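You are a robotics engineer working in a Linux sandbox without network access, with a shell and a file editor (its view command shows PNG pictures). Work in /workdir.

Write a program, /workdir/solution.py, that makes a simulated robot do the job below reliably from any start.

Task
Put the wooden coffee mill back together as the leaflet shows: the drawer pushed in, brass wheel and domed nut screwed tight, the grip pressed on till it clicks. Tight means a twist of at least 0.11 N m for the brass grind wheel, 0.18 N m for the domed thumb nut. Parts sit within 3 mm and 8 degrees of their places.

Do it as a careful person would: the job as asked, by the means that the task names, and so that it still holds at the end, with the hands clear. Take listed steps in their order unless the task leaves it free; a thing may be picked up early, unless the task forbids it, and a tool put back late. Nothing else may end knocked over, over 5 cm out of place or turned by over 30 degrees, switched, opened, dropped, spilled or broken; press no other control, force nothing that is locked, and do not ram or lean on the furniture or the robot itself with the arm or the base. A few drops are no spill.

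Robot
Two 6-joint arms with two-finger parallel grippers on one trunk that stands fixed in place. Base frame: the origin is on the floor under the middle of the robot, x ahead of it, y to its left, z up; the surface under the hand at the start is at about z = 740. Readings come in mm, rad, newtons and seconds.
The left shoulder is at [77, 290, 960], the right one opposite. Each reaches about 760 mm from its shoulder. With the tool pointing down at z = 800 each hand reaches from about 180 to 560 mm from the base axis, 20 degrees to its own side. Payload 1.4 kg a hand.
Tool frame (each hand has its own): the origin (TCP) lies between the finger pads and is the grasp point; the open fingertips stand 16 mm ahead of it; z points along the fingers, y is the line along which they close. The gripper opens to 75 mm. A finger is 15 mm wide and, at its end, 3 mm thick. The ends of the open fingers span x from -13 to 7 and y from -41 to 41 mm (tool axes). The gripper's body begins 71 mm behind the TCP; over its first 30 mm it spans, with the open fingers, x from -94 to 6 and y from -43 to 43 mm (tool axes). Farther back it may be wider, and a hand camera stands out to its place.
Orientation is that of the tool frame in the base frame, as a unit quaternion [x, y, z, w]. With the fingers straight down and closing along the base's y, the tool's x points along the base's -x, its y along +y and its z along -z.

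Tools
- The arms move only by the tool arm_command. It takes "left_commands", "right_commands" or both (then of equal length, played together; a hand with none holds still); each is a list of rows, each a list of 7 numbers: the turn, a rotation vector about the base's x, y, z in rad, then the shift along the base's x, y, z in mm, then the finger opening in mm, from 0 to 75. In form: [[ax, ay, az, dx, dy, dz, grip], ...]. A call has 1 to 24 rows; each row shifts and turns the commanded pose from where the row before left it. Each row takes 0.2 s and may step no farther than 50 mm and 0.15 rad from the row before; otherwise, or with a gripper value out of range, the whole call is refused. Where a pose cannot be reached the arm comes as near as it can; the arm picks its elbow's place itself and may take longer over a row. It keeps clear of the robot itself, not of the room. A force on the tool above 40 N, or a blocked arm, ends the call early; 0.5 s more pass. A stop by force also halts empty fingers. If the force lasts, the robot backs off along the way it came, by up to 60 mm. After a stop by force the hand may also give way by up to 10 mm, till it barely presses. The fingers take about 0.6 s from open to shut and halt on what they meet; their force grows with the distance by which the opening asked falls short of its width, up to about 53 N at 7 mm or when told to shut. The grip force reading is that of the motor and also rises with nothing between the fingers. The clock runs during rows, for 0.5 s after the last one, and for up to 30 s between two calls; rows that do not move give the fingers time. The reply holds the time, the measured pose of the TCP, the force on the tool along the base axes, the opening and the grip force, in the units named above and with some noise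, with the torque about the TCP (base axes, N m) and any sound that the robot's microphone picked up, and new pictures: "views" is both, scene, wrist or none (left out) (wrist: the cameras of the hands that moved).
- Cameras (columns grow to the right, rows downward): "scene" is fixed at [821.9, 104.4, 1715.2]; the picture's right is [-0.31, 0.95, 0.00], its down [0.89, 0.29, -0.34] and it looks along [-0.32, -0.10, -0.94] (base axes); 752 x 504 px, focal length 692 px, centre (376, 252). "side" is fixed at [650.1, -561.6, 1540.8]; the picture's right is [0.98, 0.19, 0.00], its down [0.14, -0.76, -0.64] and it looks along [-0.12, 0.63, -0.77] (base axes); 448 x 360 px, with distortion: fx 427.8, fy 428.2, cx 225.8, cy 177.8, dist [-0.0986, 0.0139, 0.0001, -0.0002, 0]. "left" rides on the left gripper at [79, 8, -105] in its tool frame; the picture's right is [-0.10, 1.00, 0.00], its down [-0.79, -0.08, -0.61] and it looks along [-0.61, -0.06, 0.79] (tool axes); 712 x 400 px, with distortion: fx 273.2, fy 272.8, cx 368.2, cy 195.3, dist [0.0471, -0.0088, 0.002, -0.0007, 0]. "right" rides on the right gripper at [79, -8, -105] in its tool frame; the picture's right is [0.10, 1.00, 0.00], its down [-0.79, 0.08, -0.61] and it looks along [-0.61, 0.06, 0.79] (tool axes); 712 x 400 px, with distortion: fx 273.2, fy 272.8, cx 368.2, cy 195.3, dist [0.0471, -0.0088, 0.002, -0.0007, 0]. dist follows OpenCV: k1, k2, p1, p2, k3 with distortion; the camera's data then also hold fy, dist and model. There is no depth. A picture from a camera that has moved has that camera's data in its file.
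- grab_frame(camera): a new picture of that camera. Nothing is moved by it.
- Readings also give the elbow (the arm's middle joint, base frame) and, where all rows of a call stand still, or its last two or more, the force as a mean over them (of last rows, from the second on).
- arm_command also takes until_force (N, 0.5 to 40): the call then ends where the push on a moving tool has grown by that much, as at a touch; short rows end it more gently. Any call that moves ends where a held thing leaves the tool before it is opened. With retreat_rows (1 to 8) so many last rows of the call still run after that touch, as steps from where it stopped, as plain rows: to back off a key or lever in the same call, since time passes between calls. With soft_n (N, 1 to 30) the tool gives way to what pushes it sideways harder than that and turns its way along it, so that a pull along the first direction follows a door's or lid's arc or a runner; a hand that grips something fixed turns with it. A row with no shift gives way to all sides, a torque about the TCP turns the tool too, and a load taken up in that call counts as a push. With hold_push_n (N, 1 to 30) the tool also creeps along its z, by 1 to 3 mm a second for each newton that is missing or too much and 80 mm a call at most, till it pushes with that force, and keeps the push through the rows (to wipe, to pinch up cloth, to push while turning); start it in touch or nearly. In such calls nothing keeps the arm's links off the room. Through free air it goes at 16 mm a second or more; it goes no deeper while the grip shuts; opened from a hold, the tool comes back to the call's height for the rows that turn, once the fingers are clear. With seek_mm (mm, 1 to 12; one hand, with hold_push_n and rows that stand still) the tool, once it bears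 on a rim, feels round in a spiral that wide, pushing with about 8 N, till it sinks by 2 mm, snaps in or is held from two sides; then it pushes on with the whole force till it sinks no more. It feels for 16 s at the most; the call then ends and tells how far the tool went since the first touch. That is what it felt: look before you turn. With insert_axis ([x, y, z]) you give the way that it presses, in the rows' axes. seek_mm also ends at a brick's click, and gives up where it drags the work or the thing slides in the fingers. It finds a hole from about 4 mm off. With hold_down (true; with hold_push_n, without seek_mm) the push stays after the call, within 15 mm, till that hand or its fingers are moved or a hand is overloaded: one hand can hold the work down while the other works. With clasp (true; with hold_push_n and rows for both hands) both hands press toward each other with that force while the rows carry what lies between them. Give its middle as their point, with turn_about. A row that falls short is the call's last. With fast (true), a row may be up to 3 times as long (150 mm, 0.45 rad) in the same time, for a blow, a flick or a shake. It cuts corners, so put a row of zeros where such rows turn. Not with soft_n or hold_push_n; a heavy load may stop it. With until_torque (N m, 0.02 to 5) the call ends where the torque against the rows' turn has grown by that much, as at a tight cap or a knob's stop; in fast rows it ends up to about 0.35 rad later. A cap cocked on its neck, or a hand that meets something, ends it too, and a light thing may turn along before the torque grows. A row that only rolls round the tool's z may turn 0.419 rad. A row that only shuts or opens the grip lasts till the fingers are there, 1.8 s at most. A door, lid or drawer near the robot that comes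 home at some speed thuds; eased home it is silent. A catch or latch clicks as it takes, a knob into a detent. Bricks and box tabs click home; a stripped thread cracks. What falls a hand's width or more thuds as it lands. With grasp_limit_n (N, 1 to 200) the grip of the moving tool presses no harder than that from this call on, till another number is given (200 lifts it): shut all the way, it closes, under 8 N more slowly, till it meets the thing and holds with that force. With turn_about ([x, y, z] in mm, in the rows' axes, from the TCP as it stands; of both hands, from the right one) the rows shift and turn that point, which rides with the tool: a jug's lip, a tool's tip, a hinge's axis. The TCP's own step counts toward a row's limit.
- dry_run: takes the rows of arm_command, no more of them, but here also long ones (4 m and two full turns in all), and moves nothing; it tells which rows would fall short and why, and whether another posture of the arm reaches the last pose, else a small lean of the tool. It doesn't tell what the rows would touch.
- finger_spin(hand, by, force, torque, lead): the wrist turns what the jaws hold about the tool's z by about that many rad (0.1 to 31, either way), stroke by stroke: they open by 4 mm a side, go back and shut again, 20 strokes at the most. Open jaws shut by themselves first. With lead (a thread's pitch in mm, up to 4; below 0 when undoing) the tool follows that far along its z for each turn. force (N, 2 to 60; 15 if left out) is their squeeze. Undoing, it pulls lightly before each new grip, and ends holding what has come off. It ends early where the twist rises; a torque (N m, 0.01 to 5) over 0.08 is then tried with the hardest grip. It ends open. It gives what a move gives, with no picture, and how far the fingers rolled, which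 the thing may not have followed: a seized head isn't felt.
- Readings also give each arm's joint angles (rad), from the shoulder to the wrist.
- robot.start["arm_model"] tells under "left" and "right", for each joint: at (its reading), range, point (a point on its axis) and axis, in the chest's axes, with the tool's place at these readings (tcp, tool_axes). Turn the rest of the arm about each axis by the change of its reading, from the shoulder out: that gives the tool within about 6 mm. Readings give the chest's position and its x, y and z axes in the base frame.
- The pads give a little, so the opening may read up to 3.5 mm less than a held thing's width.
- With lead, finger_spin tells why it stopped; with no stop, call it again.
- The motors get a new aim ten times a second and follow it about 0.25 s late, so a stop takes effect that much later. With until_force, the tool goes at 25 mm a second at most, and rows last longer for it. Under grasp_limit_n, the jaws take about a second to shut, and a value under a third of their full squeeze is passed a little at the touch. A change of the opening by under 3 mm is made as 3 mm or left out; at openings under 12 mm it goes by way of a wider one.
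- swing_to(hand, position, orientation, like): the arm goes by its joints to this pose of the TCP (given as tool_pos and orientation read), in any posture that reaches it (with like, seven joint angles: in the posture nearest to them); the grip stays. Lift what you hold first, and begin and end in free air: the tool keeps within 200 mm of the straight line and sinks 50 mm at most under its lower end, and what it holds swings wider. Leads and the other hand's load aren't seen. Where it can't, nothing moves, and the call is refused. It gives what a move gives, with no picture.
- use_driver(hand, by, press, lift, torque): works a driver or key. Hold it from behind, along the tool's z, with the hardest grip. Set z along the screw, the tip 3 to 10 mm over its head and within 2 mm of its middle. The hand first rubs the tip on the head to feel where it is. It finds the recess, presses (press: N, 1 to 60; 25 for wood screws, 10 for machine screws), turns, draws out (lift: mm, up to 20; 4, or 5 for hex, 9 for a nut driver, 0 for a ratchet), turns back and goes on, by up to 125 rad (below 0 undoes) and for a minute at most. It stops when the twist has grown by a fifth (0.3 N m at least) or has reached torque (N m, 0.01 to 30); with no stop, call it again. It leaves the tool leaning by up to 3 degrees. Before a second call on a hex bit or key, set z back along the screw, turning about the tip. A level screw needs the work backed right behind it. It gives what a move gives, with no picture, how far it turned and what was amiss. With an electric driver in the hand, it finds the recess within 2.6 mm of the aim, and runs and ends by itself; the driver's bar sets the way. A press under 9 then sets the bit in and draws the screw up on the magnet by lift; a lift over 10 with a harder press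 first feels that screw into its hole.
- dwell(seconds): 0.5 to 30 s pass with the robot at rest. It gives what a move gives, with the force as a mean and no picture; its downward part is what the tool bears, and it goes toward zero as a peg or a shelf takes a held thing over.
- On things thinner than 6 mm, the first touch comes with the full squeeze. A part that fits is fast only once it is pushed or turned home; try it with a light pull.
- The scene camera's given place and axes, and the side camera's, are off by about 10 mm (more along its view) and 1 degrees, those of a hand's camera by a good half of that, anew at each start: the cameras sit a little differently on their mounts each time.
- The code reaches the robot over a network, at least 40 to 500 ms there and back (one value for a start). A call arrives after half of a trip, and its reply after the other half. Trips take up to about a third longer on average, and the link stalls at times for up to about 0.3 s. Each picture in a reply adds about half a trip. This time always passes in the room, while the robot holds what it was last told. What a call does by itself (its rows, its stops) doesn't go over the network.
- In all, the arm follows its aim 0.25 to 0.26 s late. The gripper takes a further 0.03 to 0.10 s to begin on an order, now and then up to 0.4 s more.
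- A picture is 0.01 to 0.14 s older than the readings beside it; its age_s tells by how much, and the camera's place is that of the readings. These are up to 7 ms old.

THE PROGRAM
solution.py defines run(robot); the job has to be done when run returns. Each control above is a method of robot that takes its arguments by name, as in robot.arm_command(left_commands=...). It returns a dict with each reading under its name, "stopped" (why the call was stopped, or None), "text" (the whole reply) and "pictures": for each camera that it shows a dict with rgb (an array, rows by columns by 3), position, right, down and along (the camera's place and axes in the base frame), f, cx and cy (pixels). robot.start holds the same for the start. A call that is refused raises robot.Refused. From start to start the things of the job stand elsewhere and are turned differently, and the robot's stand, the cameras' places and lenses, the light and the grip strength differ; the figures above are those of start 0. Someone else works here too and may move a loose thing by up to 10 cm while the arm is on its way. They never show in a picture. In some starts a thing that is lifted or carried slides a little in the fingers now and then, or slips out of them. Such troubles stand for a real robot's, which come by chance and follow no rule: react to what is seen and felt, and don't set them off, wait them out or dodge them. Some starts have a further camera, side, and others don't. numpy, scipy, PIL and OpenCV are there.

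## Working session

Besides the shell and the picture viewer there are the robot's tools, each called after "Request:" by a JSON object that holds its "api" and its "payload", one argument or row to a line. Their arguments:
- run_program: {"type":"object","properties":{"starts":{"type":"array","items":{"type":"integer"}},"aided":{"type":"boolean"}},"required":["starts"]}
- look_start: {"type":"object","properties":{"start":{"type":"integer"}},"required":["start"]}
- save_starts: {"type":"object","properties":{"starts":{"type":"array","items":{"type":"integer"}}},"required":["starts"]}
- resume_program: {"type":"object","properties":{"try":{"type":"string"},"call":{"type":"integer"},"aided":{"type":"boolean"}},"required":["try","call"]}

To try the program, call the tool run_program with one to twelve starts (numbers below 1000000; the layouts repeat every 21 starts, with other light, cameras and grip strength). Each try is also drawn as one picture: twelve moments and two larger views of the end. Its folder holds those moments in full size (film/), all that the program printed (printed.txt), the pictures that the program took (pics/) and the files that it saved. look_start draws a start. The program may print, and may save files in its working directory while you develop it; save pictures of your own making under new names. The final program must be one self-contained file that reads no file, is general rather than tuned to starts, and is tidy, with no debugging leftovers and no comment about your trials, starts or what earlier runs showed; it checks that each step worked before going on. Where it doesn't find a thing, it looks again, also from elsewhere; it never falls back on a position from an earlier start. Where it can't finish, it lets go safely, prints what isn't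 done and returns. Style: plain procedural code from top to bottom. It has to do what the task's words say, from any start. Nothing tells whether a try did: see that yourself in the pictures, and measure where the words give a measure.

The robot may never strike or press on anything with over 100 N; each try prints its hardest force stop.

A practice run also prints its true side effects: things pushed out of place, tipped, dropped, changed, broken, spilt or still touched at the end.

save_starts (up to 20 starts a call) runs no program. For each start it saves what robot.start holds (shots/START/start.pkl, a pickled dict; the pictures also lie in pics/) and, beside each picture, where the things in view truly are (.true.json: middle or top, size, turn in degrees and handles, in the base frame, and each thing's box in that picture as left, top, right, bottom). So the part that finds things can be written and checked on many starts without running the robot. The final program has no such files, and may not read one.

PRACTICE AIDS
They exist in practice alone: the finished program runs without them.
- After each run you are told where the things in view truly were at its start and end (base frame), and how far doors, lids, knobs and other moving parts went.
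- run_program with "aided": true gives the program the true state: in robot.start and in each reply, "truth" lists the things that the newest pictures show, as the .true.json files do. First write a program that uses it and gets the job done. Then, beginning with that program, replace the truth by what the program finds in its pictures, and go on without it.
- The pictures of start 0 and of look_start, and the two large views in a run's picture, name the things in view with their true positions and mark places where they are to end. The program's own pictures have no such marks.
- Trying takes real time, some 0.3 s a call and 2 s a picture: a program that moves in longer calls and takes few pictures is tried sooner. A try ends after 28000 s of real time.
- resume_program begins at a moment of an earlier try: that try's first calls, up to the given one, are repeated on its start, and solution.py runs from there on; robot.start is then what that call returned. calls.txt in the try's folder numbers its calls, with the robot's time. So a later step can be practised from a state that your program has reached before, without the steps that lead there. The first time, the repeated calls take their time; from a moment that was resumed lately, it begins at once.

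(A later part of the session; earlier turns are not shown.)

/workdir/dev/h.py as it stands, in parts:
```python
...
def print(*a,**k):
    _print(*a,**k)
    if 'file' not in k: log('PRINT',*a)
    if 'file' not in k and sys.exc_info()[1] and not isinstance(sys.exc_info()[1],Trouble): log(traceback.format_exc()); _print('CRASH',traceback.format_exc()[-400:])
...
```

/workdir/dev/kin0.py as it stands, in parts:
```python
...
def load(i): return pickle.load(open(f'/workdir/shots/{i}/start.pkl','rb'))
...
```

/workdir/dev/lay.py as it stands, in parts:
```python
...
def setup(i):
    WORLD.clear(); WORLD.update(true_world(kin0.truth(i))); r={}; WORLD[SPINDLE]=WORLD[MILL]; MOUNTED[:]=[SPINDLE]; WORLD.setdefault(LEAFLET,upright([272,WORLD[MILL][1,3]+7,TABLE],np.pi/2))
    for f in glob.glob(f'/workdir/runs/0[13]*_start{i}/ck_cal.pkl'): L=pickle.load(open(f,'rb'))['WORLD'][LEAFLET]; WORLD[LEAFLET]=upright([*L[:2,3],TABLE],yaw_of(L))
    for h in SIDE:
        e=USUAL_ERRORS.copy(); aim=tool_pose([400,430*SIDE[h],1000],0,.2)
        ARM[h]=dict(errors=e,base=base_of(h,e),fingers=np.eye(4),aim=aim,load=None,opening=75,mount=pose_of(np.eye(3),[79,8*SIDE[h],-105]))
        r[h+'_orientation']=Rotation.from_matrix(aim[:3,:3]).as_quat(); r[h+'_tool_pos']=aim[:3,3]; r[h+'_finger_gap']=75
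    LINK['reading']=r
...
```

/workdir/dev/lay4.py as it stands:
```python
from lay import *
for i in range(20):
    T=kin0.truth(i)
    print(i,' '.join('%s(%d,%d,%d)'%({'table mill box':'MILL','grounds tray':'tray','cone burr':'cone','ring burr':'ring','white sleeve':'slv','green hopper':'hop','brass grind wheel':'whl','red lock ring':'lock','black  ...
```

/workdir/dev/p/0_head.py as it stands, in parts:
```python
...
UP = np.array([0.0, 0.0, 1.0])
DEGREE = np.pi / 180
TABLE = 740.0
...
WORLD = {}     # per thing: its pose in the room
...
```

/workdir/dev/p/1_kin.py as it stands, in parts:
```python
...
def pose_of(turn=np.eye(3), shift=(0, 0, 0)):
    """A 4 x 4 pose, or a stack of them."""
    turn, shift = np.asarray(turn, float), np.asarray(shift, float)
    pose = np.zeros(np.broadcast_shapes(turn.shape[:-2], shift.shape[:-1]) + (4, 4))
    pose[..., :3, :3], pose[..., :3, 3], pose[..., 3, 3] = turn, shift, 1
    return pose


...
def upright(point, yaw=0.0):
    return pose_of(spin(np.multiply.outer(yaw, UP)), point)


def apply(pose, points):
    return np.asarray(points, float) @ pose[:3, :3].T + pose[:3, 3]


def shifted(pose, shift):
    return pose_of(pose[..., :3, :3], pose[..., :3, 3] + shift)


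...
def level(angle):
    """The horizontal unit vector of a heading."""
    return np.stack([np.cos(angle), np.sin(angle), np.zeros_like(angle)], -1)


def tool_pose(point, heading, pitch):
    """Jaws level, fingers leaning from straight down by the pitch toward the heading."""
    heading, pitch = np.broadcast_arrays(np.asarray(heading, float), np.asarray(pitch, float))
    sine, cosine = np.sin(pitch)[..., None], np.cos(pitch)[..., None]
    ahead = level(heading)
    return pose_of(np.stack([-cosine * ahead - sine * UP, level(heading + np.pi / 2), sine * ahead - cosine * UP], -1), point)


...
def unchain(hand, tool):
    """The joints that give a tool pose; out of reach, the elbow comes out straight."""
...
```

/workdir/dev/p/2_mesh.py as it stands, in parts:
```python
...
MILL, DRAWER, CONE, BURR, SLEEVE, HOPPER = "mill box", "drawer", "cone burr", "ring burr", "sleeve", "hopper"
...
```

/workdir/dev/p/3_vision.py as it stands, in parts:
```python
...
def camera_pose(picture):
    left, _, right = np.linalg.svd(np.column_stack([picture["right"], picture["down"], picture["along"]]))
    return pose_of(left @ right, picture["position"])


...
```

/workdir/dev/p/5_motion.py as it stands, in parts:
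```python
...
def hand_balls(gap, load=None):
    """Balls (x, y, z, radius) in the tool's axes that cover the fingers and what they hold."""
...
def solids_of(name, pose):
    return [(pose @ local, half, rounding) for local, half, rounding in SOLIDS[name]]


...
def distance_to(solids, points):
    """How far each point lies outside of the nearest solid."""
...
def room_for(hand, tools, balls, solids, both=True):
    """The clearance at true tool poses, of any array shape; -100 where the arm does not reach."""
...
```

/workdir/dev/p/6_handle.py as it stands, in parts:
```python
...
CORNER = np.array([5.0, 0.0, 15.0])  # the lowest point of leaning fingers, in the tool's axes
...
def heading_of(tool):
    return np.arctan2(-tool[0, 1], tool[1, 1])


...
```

```bash
cd /workdir/dev; python3 lay4.py; cat lay.py kin0.py; cat p/2_mesh.py
```

```text
0 MILL(503,-16,102) tray(744,-86,-12) cone(523,-135,94) ring(442,-133,84) slv(674,-105,97) hop(447,-230,93) whl(427,97,78) lock(395,284,73) crk(516,160,61) nut(619,-1,74) grp(489,257,98) lf(271,70,78)
1 MILL(524,-15,87) tray(655,-159,21) cone(518,-150,118) ring(438,-157,74) slv(528,-219,88) hop(437,-252,90) whl(458,93,105) lock(446,145,80) crk(547,153,66) nut(679,117,68) grp(734,121,99)
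2 MILL(452,-7,80) tray(717,-169,12) cone(516,-125,66) ring(414,-128,80) slv(632,-144,119) hop(426,-232,107) whl(474,122,94) lock(406,151,77) crk(574,118,98) nut(661,-20,79) grp(496,192,55) lf(261,-10,90)
3 MILL(500,-14,84) tray(743,-79,8) cone(608,-64,64) ring(473,-151,81) slv(514,-216,65) hop(440,-246,99) whl(404,91,96) lock(519,233,82) crk(564,133,102) nut(624,44,70) grp(502,105,50)
4 MILL(464,9,95) tray(707,-144,22) cone(641,3,61) ring(456,-99,87) slv(534,-237,67) hop(452,-217,91) whl(452,121,123) lock(482,209,79) crk(538,175,91) nut(607,90,126) grp(724,163,91) lf(267,-3,90)
5 MILL(484,-11,79) tray(650,-213,-17) cone(610,-86,124) ring(456,-158,98) slv(576,-138,95) hop(455,-261,76) whl(420,111,88) lock(553,112,104) crk(487,161,94) nut(566,163,64) grp(543,216,121)
6 MILL(461,-7,98) tray(647,-232,39) cone(646,-55,68) ring(422,-164,85) slv(519,-127,76) hop(454,-255,80) whl(453,137,73) lock(439,230,94) crk(550,142,56) nut(603,62,64) grp(627,218,115) lf(275,-13,89)
7 MILL(471,-4,103) tray(688,-62,10) cone(550,-126,72) ring(470,-129,121) slv(584,-198,61) hop(434,-252,94) whl(410,109,76) lock(405,160,79) crk(510,205,122) nut(622,51,111) grp(517,122,70) lf(269,3,91)
8 MILL(500,-17,100) tray(694,-115,-14) cone(529,-148,98) ring(430,-129,88) slv(559,-245,108) hop(461,-235,81) whl(423,137,83) lock(492,211,86) crk(546,149,74) nut(655,151,104) grp(612,253,116)
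9 MILL(483,-19,82) tray(644,-218,28) cone(612,-36,112) ring(439,-134,74) slv(565,-184,92) hop(471,-228,83) whl(426,112,100) lock(440,207,82) crk(504,142,98) nut(693,45,114) grp(567,108,73) lf(278,-25,86)
10 MILL(529,-2,101) tray(714,-161,-15) cone(493,-127,94) ring(435,-148,78) slv(557,-231,117) hop(444,-238,93) whl(426,119,105) lock(449,195,72) crk(531,158,63) nut(642,97,60) grp(513,285,72) lf(286,-4,90)
11 MILL(465,-23,92) tray(638,-147,14) cone(505,-138,68) ring(427,-175,81) slv(517,-215,93) hop(449,-265,90) whl(442,122,120) lock(477,229,105) crk(570,153,89) nut(571,30,83) grp(722,130,101) lf(282,-24,88)
12 MILL(444,-13,94) tray(704,-155,-34) cone(567,-98,100) ring(464,-122,87) slv(417,-152,98) hop(468,-238,101) whl(414,123,63) lock(464,184,97) crk(559,114,100) nut(680,53,99) grp(579,238,88)
13 MILL(451,3,79) tray(751,-80,13) cone(550,-119,114) ring(462,-121,72) slv(508,-208,72) hop(418,-241,86) whl(400,143,83) lock(482,211,112) crk(527,186,90) nut(633,20,63) grp(723,72,104)
14 MILL(446,-6,83) tray(616,-181,-12) cone(639,-37,118) ring(451,-120,76) slv(533,-230,100) hop(430,-224,71) whl(434,129,116) lock(415,237,113) crk(508,143,122) nut(562,1,104) grp(750,128,120) lf(261,-10,90)
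15 MILL(465,-2,105) tray(633,-86,12) cone(542,-165,119) ring(423,-125,100) slv(563,-219,114) hop(450,-230,110) whl(428,121,81) lock(550,218,88) crk(573,107,85) nut(693,26,108) grp(491,234,123) lf(261,-10,90)
16 MILL(464,1,79) tray(718,-129,-5) cone(519,-112,83) ring(442,-120,75) slv(571,-117,87) hop(464,-222,92) whl(444,144,87) lock(430,227,110) crk(542,176,94) nut(605,92,76) grp(533,281,125) lf(266,1,89)
17 MILL(445,-1,85) tray(688,-205,32) cone(510,-146,91) ring(428,-135,108) slv(589,-147,84) hop(461,-255,116) whl(444,113,104) lock(468,218,57) crk(545,155,104) nut(636,82,122) grp(497,271,86)
18 MILL(455,8,84) tray(711,-83,10) cone(606,-44,65) ring(450,-113,92) slv(534,-182,77) hop(441,-228,79) whl(431,126,59) lock(407,204,111) crk(511,188,72) nut(705,9,127) grp(631,97,76)
19 MILL(462,5,97) tray(631,-182,-27) cone(571,-46,65) ring(457,-118,116) slv(540,-137,93) hop(435,-239,55) whl(436,123,94) lock(462,193,74) crk(528,184,97) nut(623,84,114) grp(546,285,55)
from core import *; load_core(globals())
import kin0
np.set_printoptions(precision=1,suppress=True,linewidth=170)
NAMES={'table mill box':MILL,'grounds tray':DRAWER,'cone burr':CONE,'ring burr':BURR,'white sleeve':SLEEVE,'green hopper':HOPPER,'brass grind wheel':WHEEL,'red lock ring':LOCK,'black crank':CRANK,'domed thumb nut':NUT,'wooden crank grip':GRIP,'leaflet':LEAFLET}
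ORIGIN={CRANK:[-38,0,0],DRAWER:[0,-23.6,0]}
def true_world(T):
    return {NAMES[n]:upright([*t['centre'][:2],TABLE],np.radians(t['yaw']))@upright(ORIGIN.get(NAMES[n],[0,0,0])) for n,t in T.items() if n in NAMES}
def setup(i):
    WORLD.clear(); WORLD.update(true_world(kin0.truth(i))); r={}; WORLD[SPINDLE]=WORLD[MILL]; MOUNTED[:]=[SPINDLE]; WORLD.setdefault(LEAFLET,upright([272,WORLD[MILL][1,3]+7,TABLE],np.pi/2))
    for f in glob.glob(f'/workdir/runs/0[13]*_start{i}/ck_cal.pkl'): L=pickle.load(open(f,'rb'))['WORLD'][LEAFLET]; WORLD[LEAFLET]=upright([*L[:2,3],TABLE],yaw_of(L))
    for h in SIDE:
        e=USUAL_ERRORS.copy(); aim=tool_pose([400,430*SIDE[h],1000],0,.2)
        ARM[h]=dict(errors=e,base=base_of(h,e),fingers=np.eye(4),aim=aim,load=None,opening=75,mount=pose_of(np.eye(3),[79,8*SIDE[h],-105]))
        r[h+'_orientation']=Rotation.from_matrix(aim[:3,:3]).as_quat(); r[h+'_tool_pos']=aim[:3,3]; r[h+'_finger_gap']=75
    LINK['reading']=r
def fat(v): v['image']=cv2.GaussianBlur(v['rgb'],(0,0),0.6); return v
def load_run(i,pat='036'):
    D=pickle.load(open(glob.glob(f'/workdir/runs/{pat}_start{i}/views.pkl')[-1],'rb')); ARM.update(D['ARM'])
    for v in D['views']+[D['scene'],D['late']]+D['extra']+D['early']: fat(v)
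    return D
import numpy as np, pickle, json
from scipy.spatial.transform import Rotation as Rot
def load(i): return pickle.load(open(f'/workdir/shots/{i}/start.pkl','rb'))
def truth(i):
    T={}
    for c in ['scene','left','right','side']:
        try:
            for t in json.load(open(f'/workdir/shots/{i}/pics/000_{c}.true.json'))['things']:
                n=t['name']
                if n=='leaflet' and t['centre'][1]<-400: n='leaflet2'
                T[n]=t
        except FileNotFoundError: pass
    return T
def fk(m,q):
    R=np.eye(3); t=np.zeros(3); pts=[];axs=[]
    for a,p,w,x in zip(m['at'],m['point'],m['axis'],q):
        p=np.array(p);w=np.array(w)
        pts.append(R@p+t); axs.append(R@w)
        if np.linalg.norm(w)<.5: continue
        r=Rot.from_rotvec(w/np.linalg.norm(w)*(x-a)).as_matrix()
        t=t+R@(p-r@p); R=R@r
    return R@np.array(m['tcp'])+t, R@np.array(m['tool_axes']).T, np.array(pts), np.array(axs)
if __name__=='__main__':
    np.set_printoptions(precision=2,suppress=True,linewidth=150)
    for i in (0,1,5):
        s=load(i)
        for h in ('left','right'):
            m=s['arm_model'][h]
            p,R,pts,axs=fk(m,[0,0,0,np.pi/2,np.pi/2,np.pi/2,0])
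            print(i,h,p,R.ravel()); print(pts.ravel()); print(axs.ravel())
            print(m['range'])
    for i in range(20):
        T=truth(i); s=load(i)
        out=[]
        for n,hand in [('table mill box',-1),('table mill box',1),('grounds tray',-1),('cone burr',-1),('white sleeve',-1),('domed thumb nut',1),('wooden crank grip',1)]:
            c=T[n]['centre']; out.append('%s %d/%d'%(n.split()[-1],np.hypot(c[0]-60,c[1]-300*hand),np.degrees(np.arctan2(c[1]-300*hand,c[0]-60))))
        print(i,out, {k:(round(v['f'],1),v['rgb'].shape[:2]) for k,v in s['pictures'].items() if k in('left','side')})
# ---------------------------------------------------------------- shapes

def tube(rings):
    """Corners and quadrilateral faces of a solid given as a row of closed rings."""
    count, sides = rings.shape[:2]
    faces = [[i * sides + k, i * sides + (k + 1) % sides, (i + 1) * sides + (k + 1) % sides, (i + 1) * sides + k]
             for i in range(count - 1) for k in range(sides)]
    return rings.reshape(-1, 3), np.array(faces)


def lathe(profile, pose=np.eye(4), sides=32):
    """A turned solid from (radius, height) pairs, running from the foot outward and up."""
    circle = level(np.arange(sides) * 2 * np.pi / sides)
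    return tube(np.array([apply(pose, radius * circle + height * UP) for radius, height in profile]))


def loft(levels):
    """A solid from rectangles (x from, x to, y from, y to, height), running as for lathe."""
    return tube(np.array([[[x1, y1, z], [x0, y1, z], [x0, y0, z], [x1, y0, z]] for x0, x1, y0, y1, z in levels], float))


def slab(profile, x=0.0, y=0.0):
    """A closed solid from (half width, half depth, height) triples around (x, y)."""
    profile = [(0, 0, profile[0][2]), *profile, (0, 0, profile[-1][2])]
    return loft([(x - a, x + a, y - b, y + b, z) for a, b, z in profile])


def model(*solids, spacing=1.5):
    """Triangles of some solids, and points along their edges with the normals of the two faces there."""
    triangles, edges = [], []
    for corners, faces in solids:
        quad = corners[faces]
        normal = np.cross(quad[:, 2] - quad[:, 0], quad[:, 3] - quad[:, 1])
        normal /= np.linalg.norm(normal, axis=1, keepdims=True) + 1e-12
        triangles += [quad[:, [0, 1, 2]], quad[:, [0, 2, 3]]]
        owner = {(face[k], face[(k + 1) % 4]): i for i, face in enumerate(faces.tolist()) for k in range(4)}
        edges += [[corners[a], corners[b], normal[i], normal[owner[b, a]]]
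                  for (a, b), i in owner.items() if a < b and (b, a) in owner]
    edges, triangles = np.array(edges), np.concatenate(triangles)
    bend, length = (edges[:, 2] * edges[:, 3]).sum(1), np.linalg.norm(edges[:, 1] - edges[:, 0], axis=1)
    counts = np.where((bend < 0.9999) & (length > 0.2), np.ceil(length / spacing), 0).astype(int)
    share = np.concatenate([(np.arange(count) + 0.5) / max(count, 1) for count in counts])[:, None]
    edges, bend, length = (np.repeat(values, counts, axis=0) for values in (edges, bend, length))
    area = np.linalg.norm(np.cross(triangles[:, 1] - triangles[:, 0], triangles[:, 2] - triangles[:, 0]), axis=1)
    return {"points": edges[:, 0] + share * (edges[:, 1] - edges[:, 0]), "along": (edges[:, 1] - edges[:, 0]) / length[:, None],
            "normals": edges[:, 2:], "sharp": bend < 0.75, "triangles": triangles[area > 1e-6]}


def ring(bore, radius, low, high):
    return lathe([(bore, low), (radius, low), (radius, high), (bore, high), (bore, low)])


def finger(side):
    """A finger in the tool's axes, with its pad on the middle plane."""
    levels = [(0, 0, 0, -66), (-60, 7.4, 23, -66), (-60, 7.4, 23, -54), (-44, 6.7, 17.3, -38), (-33.7, 6.1, 11.4, -23),
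              (-26, 5.7, 6.4, -8), (-9.6, 5.8, 2.7, 14.6), (-8, 4.4, 1, 15.5), (0, 0, 0.5, 15.5)]
    return loft([(back, front, *sorted((0.5 * side, thick * side)), z) for back, front, thick, z in levels])


def box(x, y, low, high, at=(0, 0), rounding=0.0):
    """A solid to keep clear of: its pose, its half sizes and the radius of its upright edges."""
    return upright([*at, (low + high) / 2]), np.array([x, y, (high - low) / 2]), rounding


def post(radius, low, high, at=(0, 0)):
    return box(radius, radius, low, high, at, radius)


MILL, DRAWER, CONE, BURR, SLEEVE, HOPPER = "mill box", "drawer", "cone burr", "ring burr", "sleeve", "hopper"
WHEEL, LOCK, CRANK, NUT, GRIP, LEAFLET = "brass wheel", "lock ring", "crank", "domed nut", "grip", "leaflet"
SPINDLE, PIN, SPOKES = "spindle", "crank pin", "hopper spokes"
PARTS = [DRAWER, CONE, BURR, SLEEVE, HOPPER, WHEEL, LOCK, CRANK, NUT, GRIP]  # in the leaflet's order
ROUND = [CONE, BURR, SLEEVE, WHEEL, LOCK, NUT, GRIP, SPINDLE, PIN]
THROW = np.array([77.5, 0.0, 0.0])
PIN_PROFILE = [(0, 0), (9.1, 0), (9.1, 7.4), (2.8, 7.4), (2.8, 20.5), (1.8, 22), (0, 22)]
SPOKE_SOLIDS = [slab([(15, 3.8, 44), (15, 3.8, 48.8)], x) for x in (-24, 24)]

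# Each thing's origin is at the middle of its foot; the crank's is under its hub, the drawer's behind its front.
SHAPES = {
    MILL: model(slab([(62.3, 62.3, 2.5), (64, 64, 4.2), (64, 64, 12.6), (62, 62, 14.6)]), slab([(52, 52, 14.6), (52, 52, 79)]),
                slab([(56.6, 56.6, 79), (57.6, 57.6, 80), (57.6, 57.6, 84), (56.6, 56.6, 85)]), ring(26.6, 28.5, 85, 90),
                lathe([(0, 85), (4.7, 85), (4.7, 152.6), (3.7, 153.6), (0, 153.6)], sides=24),
                slab([(29, 0.05, 14.6), (29, 0.05, 53.2)], y=-52.05), slab([(25.5, 0.05, 57.7), (25.5, 0.05, 74.3)], y=-52.3)),
    SPINDLE: model(lathe([(0, 153.6), (2.6, 153.6), (2.6, 189), (1.6, 190), (0, 190)], sides=24), spacing=1),
    DRAWER: model(loft([(0, 0, 0, 0, 0), (-26, 26, 0, 76.5, 0), (-26, 26, 0, 76.5, 32.6), (-22.3, 22.3, 0, 72.8, 32.6),
                        (-22.3, 22.3, 0, 72.8, 3), (0, 0, 0, 0, 3)]), slab([(27.5, 3.65, 0), (27.5, 3.65, 37.9)], y=-3.65),
                  lathe([(0, 0), (4.5, 0), (4.5, 11), (9.8, 11), (9.8, 22), (0, 22)],
                        pose_of(spin([np.pi / 2, 0, 0]), [0, -7.3, 20.5]))),
    CONE: model(lathe([(5.1, 0), (15.1, 0), (15.1, 3.8), (10.9, 14.4), (8.9, 14.4), (8.9, 26), (5.1, 26), (5.1, 0)])),
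    BURR: model(lathe([(16.4, 0), (22, 0), (22, 18.5), (20.7, 19.8), (16.4, 19.8), (16.4, 0)])),
    SLEEVE: model(ring(5.15, 8, 0, 22)),
    HOPPER: model(lathe([(23, 0), (26, 0), (26, 17), (42, 33), (42, 48.8), (39, 48.8), (39, 34), (23, 18), (23, 0)], sides=48),
                  ring(5.4, 10, 41, 48.8), *SPOKE_SOLIDS),
    SPOKES: model(*SPOKE_SOLIDS),
    WHEEL: model(ring(5, 15.5, 0, 12.4)),
    LOCK: model(ring(3.2, 11.9, 0, 8.2)),
    CRANK: model(ring(3, 11, 0, 16), slab([(30, 6.6, 0), (30, 6.6, 7.5)], 39), lathe(PIN_PROFILE, upright(THROW))),
    PIN: model(lathe(PIN_PROFILE), spacing=1),
    NUT: model(lathe([(0, 0), (12.8, 0), (12.8, 13.5), (12, 13.5), (9.3, 18.7), (6.2, 20.8), (0, 21.5)])),
    GRIP: model(lathe([(0, 0), (11, 0), (11, 20.6), (14.4, 22.3), (14.6, 28.3), (13.9, 31.5), (7.1, 37), (0, 37.2)])),
    LEAFLET: model(loft([(0, 0, -93, -93, 5), (-210, 210, -96, -90, 5), (-210, 210, 55, 61, 267), (0, 0, 58, 58, 267)]), spacing=4),
}
FINGERS = {side: model(finger(side)) for side in (1, -1)}

SOLIDS = {
    MILL: [box(64, 64, 0, 15), box(52, 52, 15, 79), box(58, 58, 79, 85), post(28.5, 85, 90), post(4.8, 85, 154)],
    SPINDLE: [post(2.8, 154, 190)], PIN: [],
    DRAWER: [box(28, 3.7, 0, 38, (0, -3.7)), box(10, 11, 10, 31, (0, -18)), box(26, 38, 0, 3, (0, 38)), box(26, 2, 0, 33, (0, 74.5)),
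             box(2, 38, 0, 33, (-24, 38)), box(2, 38, 0, 33, (24, 38))],
    CONE: [post(15, 0, 8), post(13, 8, 15), post(9, 15, 26)], BURR: [post(22, 0, 20)], SLEEVE: [post(8, 0, 22)],
    HOPPER: [post(26, 0, 20), post(42, 25, 49)], WHEEL: [post(16, 0, 12)], LOCK: [post(12, 0, 8)],
    CRANK: [post(11, 0, 16), box(39, 7, 0, 8, (39, 0)), post(9.5, 0, 8, THROW[:2]), post(3, 8, 22, THROW[:2])],
    NUT: [post(13, 0, 21.5)], GRIP: [post(11, 0, 21), post(14.5, 21, 37)],
    LEAFLET: [(pose_of(spin([-30 * DEGREE, 0, 0]), [0, -17.5, 136]), np.array([210, 3, 152]), 0.0),
              box(210, 96, 0, 6), box(30, 50, 0, 170, (0, 48))],
}
# Places that are not this job's: the robot's own trunk and the neighbouring work places with their leaflets.
KEEP_OUT = [box(150, 230, 0, 900), box(190, 300, TABLE, TABLE + 22, (570, -625)), box(190, 200, TABLE, TABLE + 45, (570, -715)),
            box(400, 200, TABLE, TABLE + 270, (500, 830)),
            *((upright([261, -620, TABLE], np.pi / 2) @ pose, half + 4, 0.0) for pose, half, _ in SOLIDS[LEAFLET])]
WEIGHT = {DRAWER: 0.9, CONE: 0.5, BURR: 0.9, HOPPER: 1.3, WHEEL: 0.6, CRANK: 0.5, NUT: 0.5}
EXTENT = {name: np.linalg.norm(shape["points"], axis=1).max() for name, shape in SHAPES.items()}
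# Per part: the directions, in its own axes, that may point down once it has fallen over. Plain rings are alike either way up.
FALLEN = {DRAWER: [(1, 0, 0), (-1, 0, 0), (0, 1, 0), (0, 0.07, 1)], CRANK: [(0.025, 1, 0), (0.025, -1, 0), (-0.07, 0, 1)],
          CONE: [(1, 0, 0.28), UP], HOPPER: [(1, 0, -0.48), UP], NUT: [(1, 0, 0), UP], GRIP: [(1, 0, -0.15), UP],
          **dict.fromkeys((BURR, SLEEVE, WHEEL, LOCK), [(1, 0, 0)])}


def surface_of(name, count=40):
    """Points spread evenly over a thing's faces."""
    triangles, random = SHAPES[name]["triangles"], np.random.default_rng(0)
    area = np.linalg.norm(np.cross(triangles[:, 1] - triangles[:, 0], triangles[:, 2] - triangles[:, 0]), axis=1)
    shares = random.dirichlet(np.ones(3), count)
    return np.einsum("nk,nkj->nj", shares, triangles[random.choice(len(area), count, p=area / area.sum())])


def middle_of(name):
    points = SHAPES[name]["points"]
    return (points.min(0) + points.max(0)) / 2


def downs_of(name, sides=1):
    """The directions in a thing's own axes that may point down, its foot's first; a turned part is tried on so many sides."""
    downs = [-UP]
    for down in FALLEN.get(name, ()):
        count = sides if name not in (DRAWER, CRANK) and down[0] else 1
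        downs += list(spin(np.outer(np.arange(count) * 2 * np.pi / count, UP)) @ down / np.linalg.norm(down))
    return np.array(downs)


def touching(name, pose):
    """A thing's pose when it is lowered or raised till it just touches the table."""
    return shifted(pose, (TABLE - pose[2, 3] - min((SHAPES[name]["points"] @ pose[2, :3]).min(), 0)) * UP)


def resting(name, pose, down=None):
    """A thing's pose when it is tipped about its middle to rest on the table: on a given side, or on the nearest."""
    downs = downs_of(name, 360)
    now = pose[:3, :3] @ (downs[(downs @ pose[2, :3]).argmin()] if down is None else down)
    tip = spin(level(np.arctan2(now[0], -now[1])) * np.arccos(np.clip(-now[2], -1, 1)))
    return touching(name, pose_of(tip @ pose[:3, :3], apply(pose, middle_of(name))) @ upright(-middle_of(name)))


def spins_freely(name, pose):
    """Whether a thing looks the same however it is turned about the vertical."""
    return name in ROUND and abs(pose[2, 2]) > 0.8
```

View /workdir/runs/066_start58/film.png

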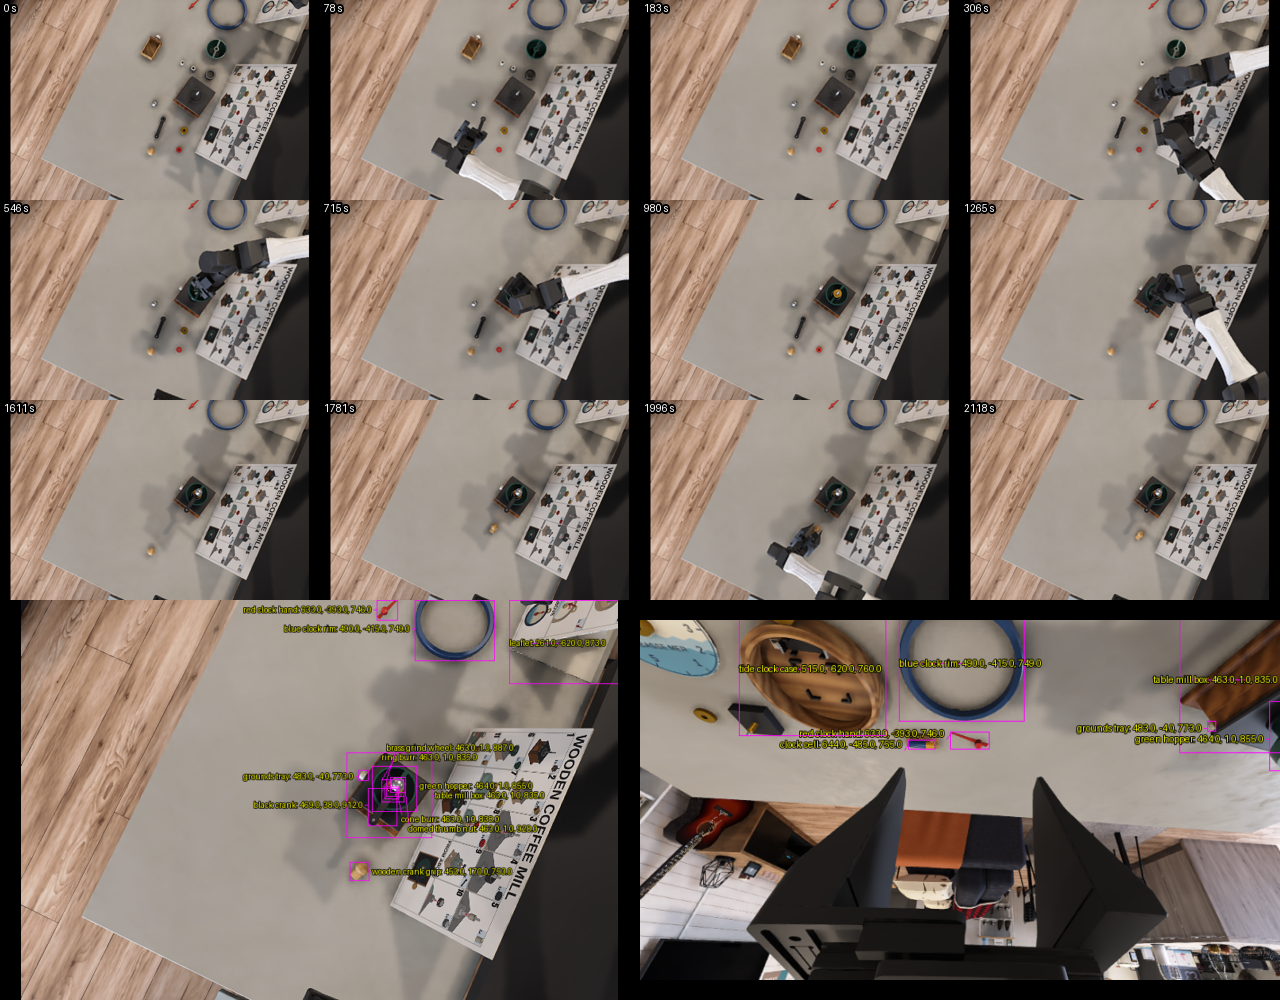

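```bash
cd /workdir/runs/066_start58; cat printed.txt; ls pics | tail -60 | grep png | tr '\n' ' '; tail -90 calls.txt | cut -c1-150
```

```text
Trying again, as the domed nut slipped out of the fingers.
Trying again, as the grip slipped out of the fingers.
Trying again, as the grip is not where it was.
Trying again, as the fingers do not get down to the grip.
Trying again, as the fingers do not get down to the grip.
Trying again, as the fingers do not get down to the grip.
Stopped, as the fingers do not get down to the grip. Not done: grip.
696_left.png 699_left.png 703_scene.png 705_left.png 707_left.png 709_left.png 711_left.png 714_right.png 716_right.png 718_right.png 720_right.png 723_left.png 725_left.png 729_left.png 740_scene.png 742_left.png 744_left.png 746_left.png 748_left.png 751_right.png 753_right.png 755_right.png 757_right.png 760_left.png 762_left.png 765_left.png 777_scene.png 779_left.png 790_scene.png 792_left.png 656 1796.9 s grab_frame
657 1800.8 s arm_command
658 1804.1 s arm_command
659 1804.3 s grab_frame
660 1808.0 s arm_command
661 1808.3 s grab_frame
662 1811.4 s arm_command
663 1811.7 s grab_frame
664 1816.3 s arm_command
665 1816.5 s grab_frame
666 1820.4 s arm_command
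667 1833.2 s arm_command
668 1833.5 s grab_frame
669 1838.9 s arm_command
670 1839.2 s grab_frame
671 1843.3 s arm_command
672 1876.5 s arm_command
673 1876.8 s grab_frame
674 1879.3 s arm_command
675 1881.0 s arm_command
676 1882.4 s arm_command
677 1883.7 s arm_command
678 1885.1 s arm_command
679 1886.4 s arm_command
680 1888.7 s arm_command
681 1893.2 s arm_command
682 1894.1 s swing_to
683 1895.1 s swing_to
684 1895.3 s grab_frame
685 1898.9 s arm_command
686 1899.1 s grab_frame
687 1902.8 s arm_command
688 1903.1 s grab_frame
689 1906.2 s arm_command
690 1906.4 s grab_frame
691 1911.1 s arm_command
692 1911.3 s grab_frame
693 1915.2 s arm_command
694 1918.5 s arm_command
695 1918.8 s grab_frame
696 1922.5 s arm_command
697 1922.7 s grab_frame
698 1925.8 s arm_command
699 1926.0 s grab_frame
700 1930.7 s arm_command
701 1931.0 s grab_frame
702 1934.8 s arm_command
703 1947.8 s arm_command
704 1948.0 s grab_frame
705 1953.8 s arm_command
706 1954.0 s grab_frame
707 1958.3 s arm_command
708 1993.4 s arm_command
709 1993.7 s grab_frame
710 1996.3 s arm_command
711 1998.0 s arm_command
712 1999.5 s arm_command
713 2000.9 s arm_command
714 2002.2 s arm_command
715 2003.6 s arm_command
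716 2006.2 s arm_command
717 2011.0 s arm_command
718 2011.9 s swing_to
719 2012.9 s swing_to
720 2013.1 s grab_frame
721 2046.7 s arm_command
722 2046.9 s grab_frame
723 2049.5 s arm_command
724 2051.2 s arm_command
725 2052.5 s arm_command
726 2053.9 s arm_command
727 2055.3 s arm_command
728 2056.6 s arm_command
729 2059.7 s arm_command
730 2064.1 s arm_command
731 2065.0 s swing_to
732 2065.9 s swing_to
733 2066.2 s grab_frame
734 2098.7 s arm_command
735 2098.9 s grab_frame
736 2101.5 s arm_command
737 2103.2 s arm_command
738 2104.8 s arm_command
739 2106.1 s arm_command
740 2107.5 s arm_command
741 2108.8 s arm_command
742 2113.4 s arm_command
743 2115.9 s arm_command
744 2116.8 s swing_to
745 2117.8 s swing_to
```

```bash
cd /workdir/dev; cat tile.py crop.py; cat mk.sh core.py lg.py
```

```text
import sys,cv2,numpy as np
def tile(ims,cols,out,scale=1.0,labels=None):
    h=max(i.shape[0] for i in ims); w=max(i.shape[1] for i in ims)
    rows=-(-len(ims)//cols); T=np.zeros((rows*h,cols*w,3),np.uint8)
    for k,im in enumerate(ims):
        im=im.copy()
        if labels: cv2.putText(im,str(labels[k]),(4,16),0,0.5,(0,255,255),1)
        T[k//cols*h:k//cols*h+im.shape[0],k%cols*w:k%cols*w+im.shape[1]]=im
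    if scale!=1: T=cv2.resize(T,None,fx=scale,fy=scale,interpolation=cv2.INTER_CUBIC if scale>1 else cv2.INTER_AREA)
    cv2.imwrite(out,T)
def gam(im,g=0.6): return (255*(im/255.)**g).astype(np.uint8)
if __name__=='__main__':
    cols=int(sys.argv[1]); sc=float(sys.argv[2]); g=float(sys.argv[3])
    tile([gam(cv2.imread(f),g) for f in sys.argv[4:]],cols,'/workdir/v/a.png',sc,[f.split('/')[-1][:-4] for f in sys.argv[4:]])
import sys,cv2,numpy as np
# crop.py scale gamma cols file:x0,y0,x1,y1[:r] ...
s,g,cols=float(sys.argv[1]),float(sys.argv[2]),int(sys.argv[3]); ims=[]
for a in sys.argv[4:]:
    p=a.split(':'); im=cv2.imread(p[0]); x0,y0,x1,y1=map(int,p[1].split(',')); im=im[max(y0,0):y1,max(x0,0):x1]
    if len(p)>2: im=im[::-1,::-1]
    im=cv2.resize((255*(im/255.)**g).astype(np.uint8),None,fx=s,fy=s,interpolation=cv2.INTER_CUBIC); cv2.putText(im,p[0].split('/')[-1],(3,14),0,.5,(0,255,255)); ims.append(im)
H,W=max(i.shape[0] for i in ims),max(i.shape[1] for i in ims); out=np.zeros((H*-(-len(ims)//cols),W*cols,3),np.uint8)
for k,i in enumerate(ims): out[k//cols*H:k//cols*H+i.shape[0],k%cols*W:k%cols*W+i.shape[1]]=i
cv2.imwrite('/workdir/v/a.png',out)
#!/bin/bash
cd /workdir/dev; cat "$@" > ../solution.py; python3 -m py_compile ../solution.py && echo built
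import glob,os,pickle,sys,time,json
def load_core(G,names=None):
    for f in sorted(glob.glob('/workdir/dev/p/*.py')):
        if names is None or os.path.basename(f)[0] in names: exec(compile(open(f).read(),f,'exec'),G)
import sys,re,glob
# lg.py run start from to [f]  (f: with fit lines)
d=glob.glob('/workdir/runs/%03d_start%s'%(int(sys.argv[1]),sys.argv[2]))[0]; a,b=int(sys.argv[3]),int(sys.argv[4]); mode=sys.argv[5] if len(sys.argv)>5 else ''
if 't' in mode:
    for l in open(d+'/trace.txt'):
        if a<=int(l.split()[0])<=b: print(re.sub(r' +',' ',l.rstrip())[:190])
else:
  for l in open(d+'/log.txt'):
    m=re.match(r'\[(\d+)\]',l)
    if m and a<=int(m[1])<=b and ('f' in mode or ' fit ' not in l) and 'withdraw None' not in l and not ('twist False' in l): print(re.sub(r' +',' ',l.rstrip()).replace('mill box','mill')[:210])
```

```bash
cd /workdir/runs/066_start58/pics; python3 /workdir/dev/tile.py 2 1.0 0.7 729_left.png 760_left.png 762_left.png 765_left.png 779_left.png 792_left.png
```

```text
(no output)
```

View /workdir/v/a.png

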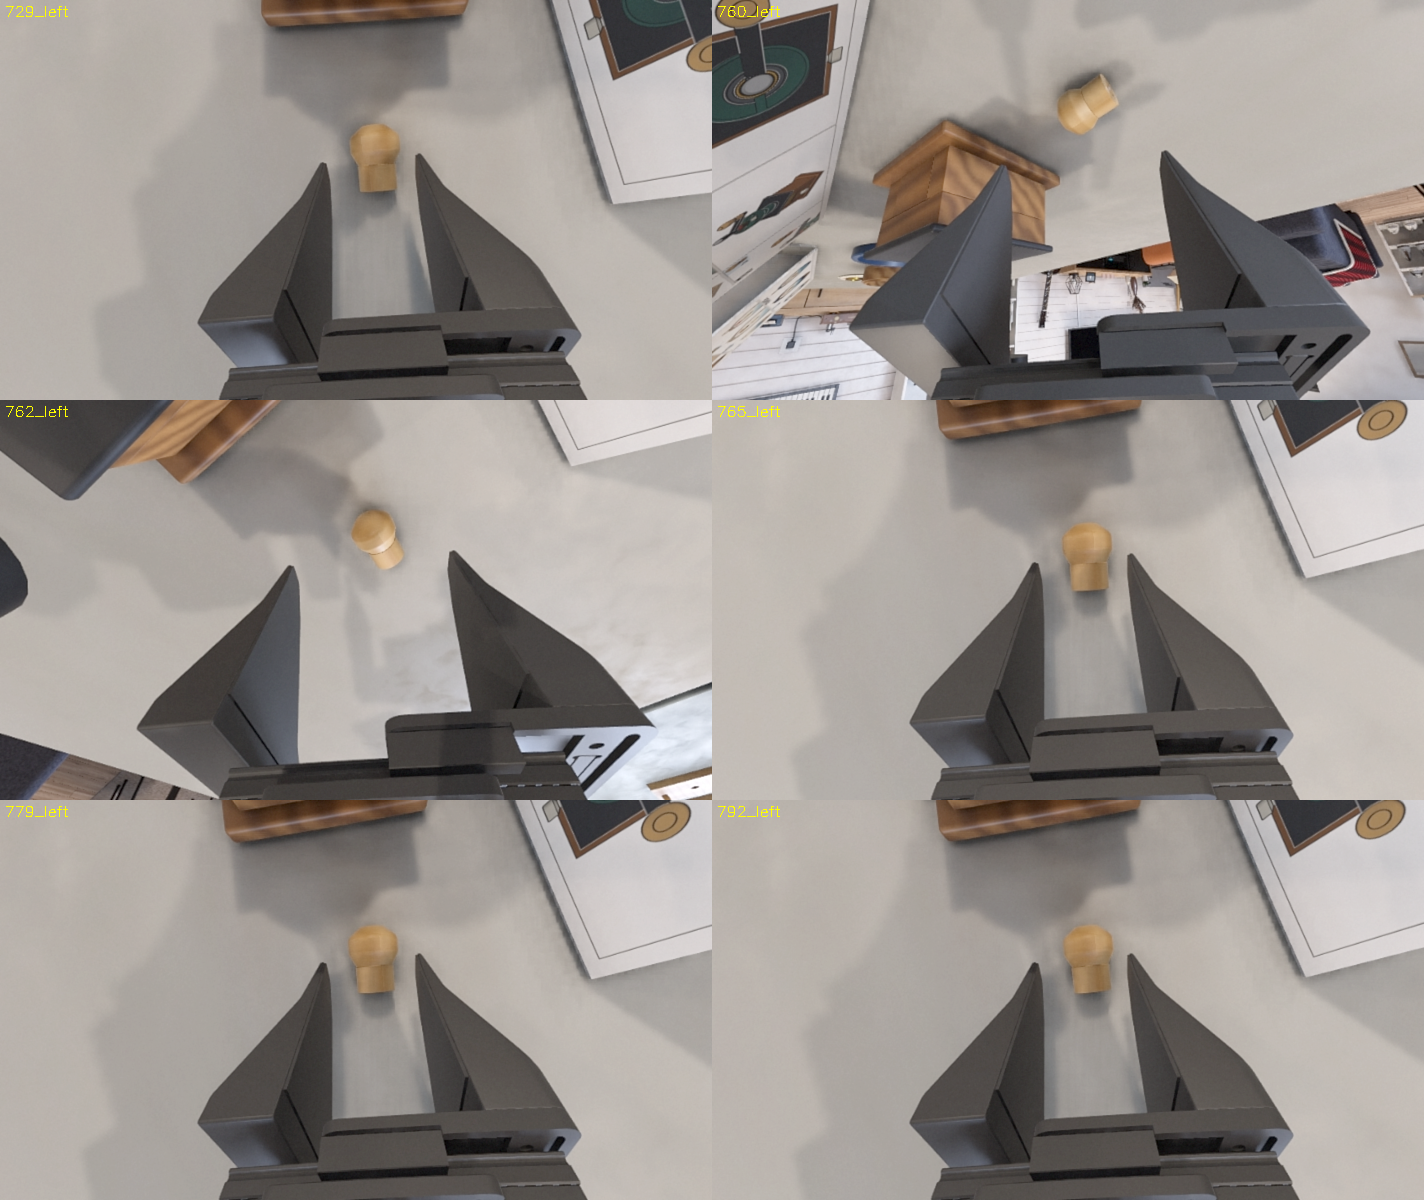

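```bash
cd /workdir/dev; cat > t81.py <<'E'
from lay import *
import json
setup(16)
st=json.load(open(sorted(glob.glob('/workdir/runs/066_start58/pics/000_left.json')+glob.glob('/workdir/start0/pics/000_left.json'))[0])); print(st.keys())
s0=kin0.load(0); T0=pose_of(Rotation.from_quat(s0['left_orientation']).as_matrix(),s0['left_tool_pos']); M=np.linalg.inv(T0)@camera_pose(s0['pictures']['left'])
for n in (729,765,779,792):
    j=json.load(open(f'/workdir/runs/066_start58/pics/{n}_left.json')); C=camera_pose(j); T=C@np.linalg.inv(M)
    print(n,T[:3,3],np.degrees(heading_of(T)),np.degrees(np.arctan2(-T[2,0],-T[2,2])),np.degrees(np.arcsin(T[2,1])),np.round(unchain('left',T),2)*100, 'down',np.round(unchain('left',T@upright(40*UP)),2)*100)
E
python3 t81.py
```

```text
dict_keys(['position', 'right', 'down', 'along', 'f', 'cx', 'cy', 'fy', 'dist', 'model', 'age_s'])
729 [492.  176.7 790.4] 82.7040573969964 -43.987037970276525 -0.8230578021899023 [   5.  106.  133.   91.  -76. -133.] down [  -1.  110.  138.   76.  -76. -141.]
765 [483.5 178.8 789.4] 76.19218438598345 -43.69892629442011 -0.5945563214720596 [   5.  112.  121.  107.  -73. -118.] down [  -1.  115.  128.   92.  -74. -126.]
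779 [482.2 178.  790.1] 75.94430316726486 -43.558459581633606 -0.7846186852850687 [   4.  111.  122.  106.  -73. -118.] down [  -1.  114.  129.   91.  -74. -126.]
792 [483.6 178.8 790. ] 75.93924738227763 -43.74690686857924 -0.8370445258040164 [   5.  112.  121.  107.  -73. -117.] down [  -1.  115.  128.   92.  -74. -125.]
```

```bash
cd /workdir/runs; ls 066_start75; cat 066_start75/printed.txt; grep -l "not where it was" */log.txt | wc -l; for f in $(grep -l "not where it was" 05[5-9]*/log.txt 06*/log.txt); do echo "== $f"; grep -E "not where it was|examined|slipped" $f | cut -c1-140; done 2>/dev/null | head -120
```

```text
calls.txt
film
film.png
pics
printed.txt
solution.py
Trying again, as the drawer is not where it was.
Trying again, as no hand can take the drawer as it lies.
Trying again, as no hand can take the drawer as it lies.
Trying again, as no hand can take the drawer as it lies.
Trying again, as no hand can take the drawer as it lies.
Stopped, as no hand can take the drawer as it lies. Not done: drawer, cone burr, ring burr, sleeve, hopper, brass wheel, lock ring, crank, domed nut, grip.
18
== 057_start29/log.txt
[432] PRINT Trying again, as the lock ring is not where it was.
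[458] examined lock ring True [453.4 147.6 744.1] 0 TRUE [443.0, 143.0, 744.0] tilt 0 yaw 86.0
== 057_start39/log.txt
[431] PRINT Trying again, as the lock ring is not where it was.
[457] examined lock ring True [404.2 138.8 744.3] 0 TRUE [396.0, 140.0, 744.0] tilt 0 yaw 116.0
[552] examined domed nut True [724.6  27.8 750.6] 0 TRUE [717.0, 29.0, 751.0] tilt 0 yaw 109.0
== 058_start44/log.txt
[100] PRINT Trying again, as the drawer is not where it was.
[126] examined drawer True [ 710.8 -219.   758.7] 0 TRUE [712.0, -221.0, 759.0] tilt 0 yaw 12.0
[451] PRINT Trying again, as the lock ring slipped out of the fingers.
[477] examined lock ring True [431.1 113.  744. ] 0 TRUE [433.0, 112.0, 744.0] tilt 0 yaw 79.0
== 065_start52/log.txt
[349] PRINT Trying again, as the brass wheel is not where it was.
[377] examined brass wheel True [455.6  81.6 746.3] 0 TRUE [469.0, 87.0, 746.0] tilt 0 yaw 117.0
== 065_start54/log.txt
[389] PRINT Trying again, as the brass wheel is not where it was.
[417] examined brass wheel True [493.9  95.5 746.4] 0 TRUE [501.0, 95.0, 746.0] tilt 0 yaw 62.0
```

```bash
cd /workdir/dev; cat > t82.py <<'E'
from lay import *
setup(0)
for n in list(WORLD): del WORLD[n]
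hand='right'; az=14*DEGREE; root=np.array([60,-300,TABLE])
def best(yaw,site,width,base,maxmis,rolls=(0,)):
    out=(0,)
    P=upright(root+720*level(az),yaw)@upright([0,-23.6,0])
    own=solids_of(DRAWER,P)
    m,p,r=np.meshgrid(np.arange(-maxmis,maxmis+1,5)*DEGREE,np.arange(46,72,2)*DEGREE,np.array(rolls)*DEGREE)
    for s in site:
      for op in (14,20):
        tools=(tool_pose(apply(P,s),yaw+base+m,p)@upright(np.zeros(3),r)@upright(-CORNER)).reshape(-1,4,4)
        balls=hand_balls(width+op)
        c=balls[:,:3]@np.swapaxes(tools[:,:3,:3],1,2)+tools[:,None,:3,3]
        ok=((distance_to(own,c)-balls[:,3]).min(1)>1.5)&((c[...,2]-balls[:,3]).min(1)>TABLE+2)
        for d in range(800,660,-2):
            if d<=out[0] or not ok.any(): break
            room=room_for(hand,shifted(tools[ok],(d-720)*level(az)),balls,[],False)
            if room.max()>1:
                k=room.argmax(); out=(d,s,op,round(np.degrees(m.ravel()[ok][k])),round(np.degrees(p.ravel()[ok][k])),round(np.degrees(r.ravel()[ok][k]))); break
    return out
for y in (-60,-45,-35,-25,-15,0,15,30,45):
    yaw=y*DEGREE
    print(y,'usual',best(yaw,[(2,-14.6,17.5)],29,0,0)[0],'rim0',best(yaw,[(-13,-3.65,28)],7.3,0,0)[0],'rim',best(yaw,[(x,-3.65,28) for x in (-13,-9)],7.3,0,30),'knob0',best(yaw,[(0,-20,18)],19.6,np.pi/2,0)[0],'knob',best(yaw,[(0,-20,18)],19.6,np.pi/2,30),'rolled',best(yaw,[(0,-20,18)],19.6,np.pi/2,30,range(-45,46,15)),
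      'side',best(yaw,[(-24.2,y,24) for y in (20,30,45,60)],3.7,np.pi/2*(1 if y<15 else -1),30))
E
python3 t82.py
```

```text
-60 usual 0 rim0 0 rim (0,) knob0 756 knob (762, (0, -20, 18), 14, -10, 60, 0) rolled (790, (0, -20, 18), 20, 0, 68, -45) side (728, (-24.2, 30, 24), 14, -15, 62, 0)
-45 usual 0 rim0 0 rim (0,) knob0 730 knob (744, (0, -20, 18), 14, -10, 60, 0) rolled (786, (0, -20, 18), 20, -20, 68, -45) side (728, (-24.2, 30, 24), 14, -15, 62, 0)
-35 usual 668 rim0 0 rim (0,) knob0 702 knob (724, (0, -20, 18), 14, -10, 60, 0) rolled (780, (0, -20, 18), 20, -30, 68, -45) side (722, (-24.2, 30, 24), 14, -15, 62, 0)
-25 usual 686 rim0 0 rim (680, (-13, -3.65, 28), 14, -10, 58, 0) knob0 664 knob (694, (0, -20, 18), 14, -10, 60, 0) rolled (770, (0, -20, 18), 20, -30, 68, -45) side (718, (-24.2, 45, 24), 20, -25, 62, 0)
-15 usual 696 rim0 0 rim (702, (-13, -3.65, 28), 14, -10, 58, 0) knob0 0 knob (0,) rolled (754, (0, -20, 18), 20, -30, 68, -45) side (706, (-24.2, 45, 24), 20, -25, 62, 0)
0 usual 700 rim0 0 rim (722, (-13, -3.65, 28), 14, -10, 58, 0) knob0 0 knob (0,) rolled (710, (0, -20, 18), 20, -30, 68, -45) side (678, (-24.2, 45, 24), 20, -25, 62, 0)
15 usual 694 rim0 0 rim (734, (-9, -3.65, 28), 20, -20, 64, 0) knob0 0 knob (0,) rolled (0,) side (0,)
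30 usual 676 rim0 0 rim (736, (-13, -3.65, 28), 20, -25, 64, 0) knob0 0 knob (0,) rolled (0,) side (684, (-24.2, 30, 24), 20, 25, 62, 0)
45 usual 0 rim0 0 rim (730, (-13, -3.65, 28), 20, -30, 64, 0) knob0 0 knob (0,) rolled (0,) side (726, (-24.2, 45, 24), 20, 25, 62, 0)
```

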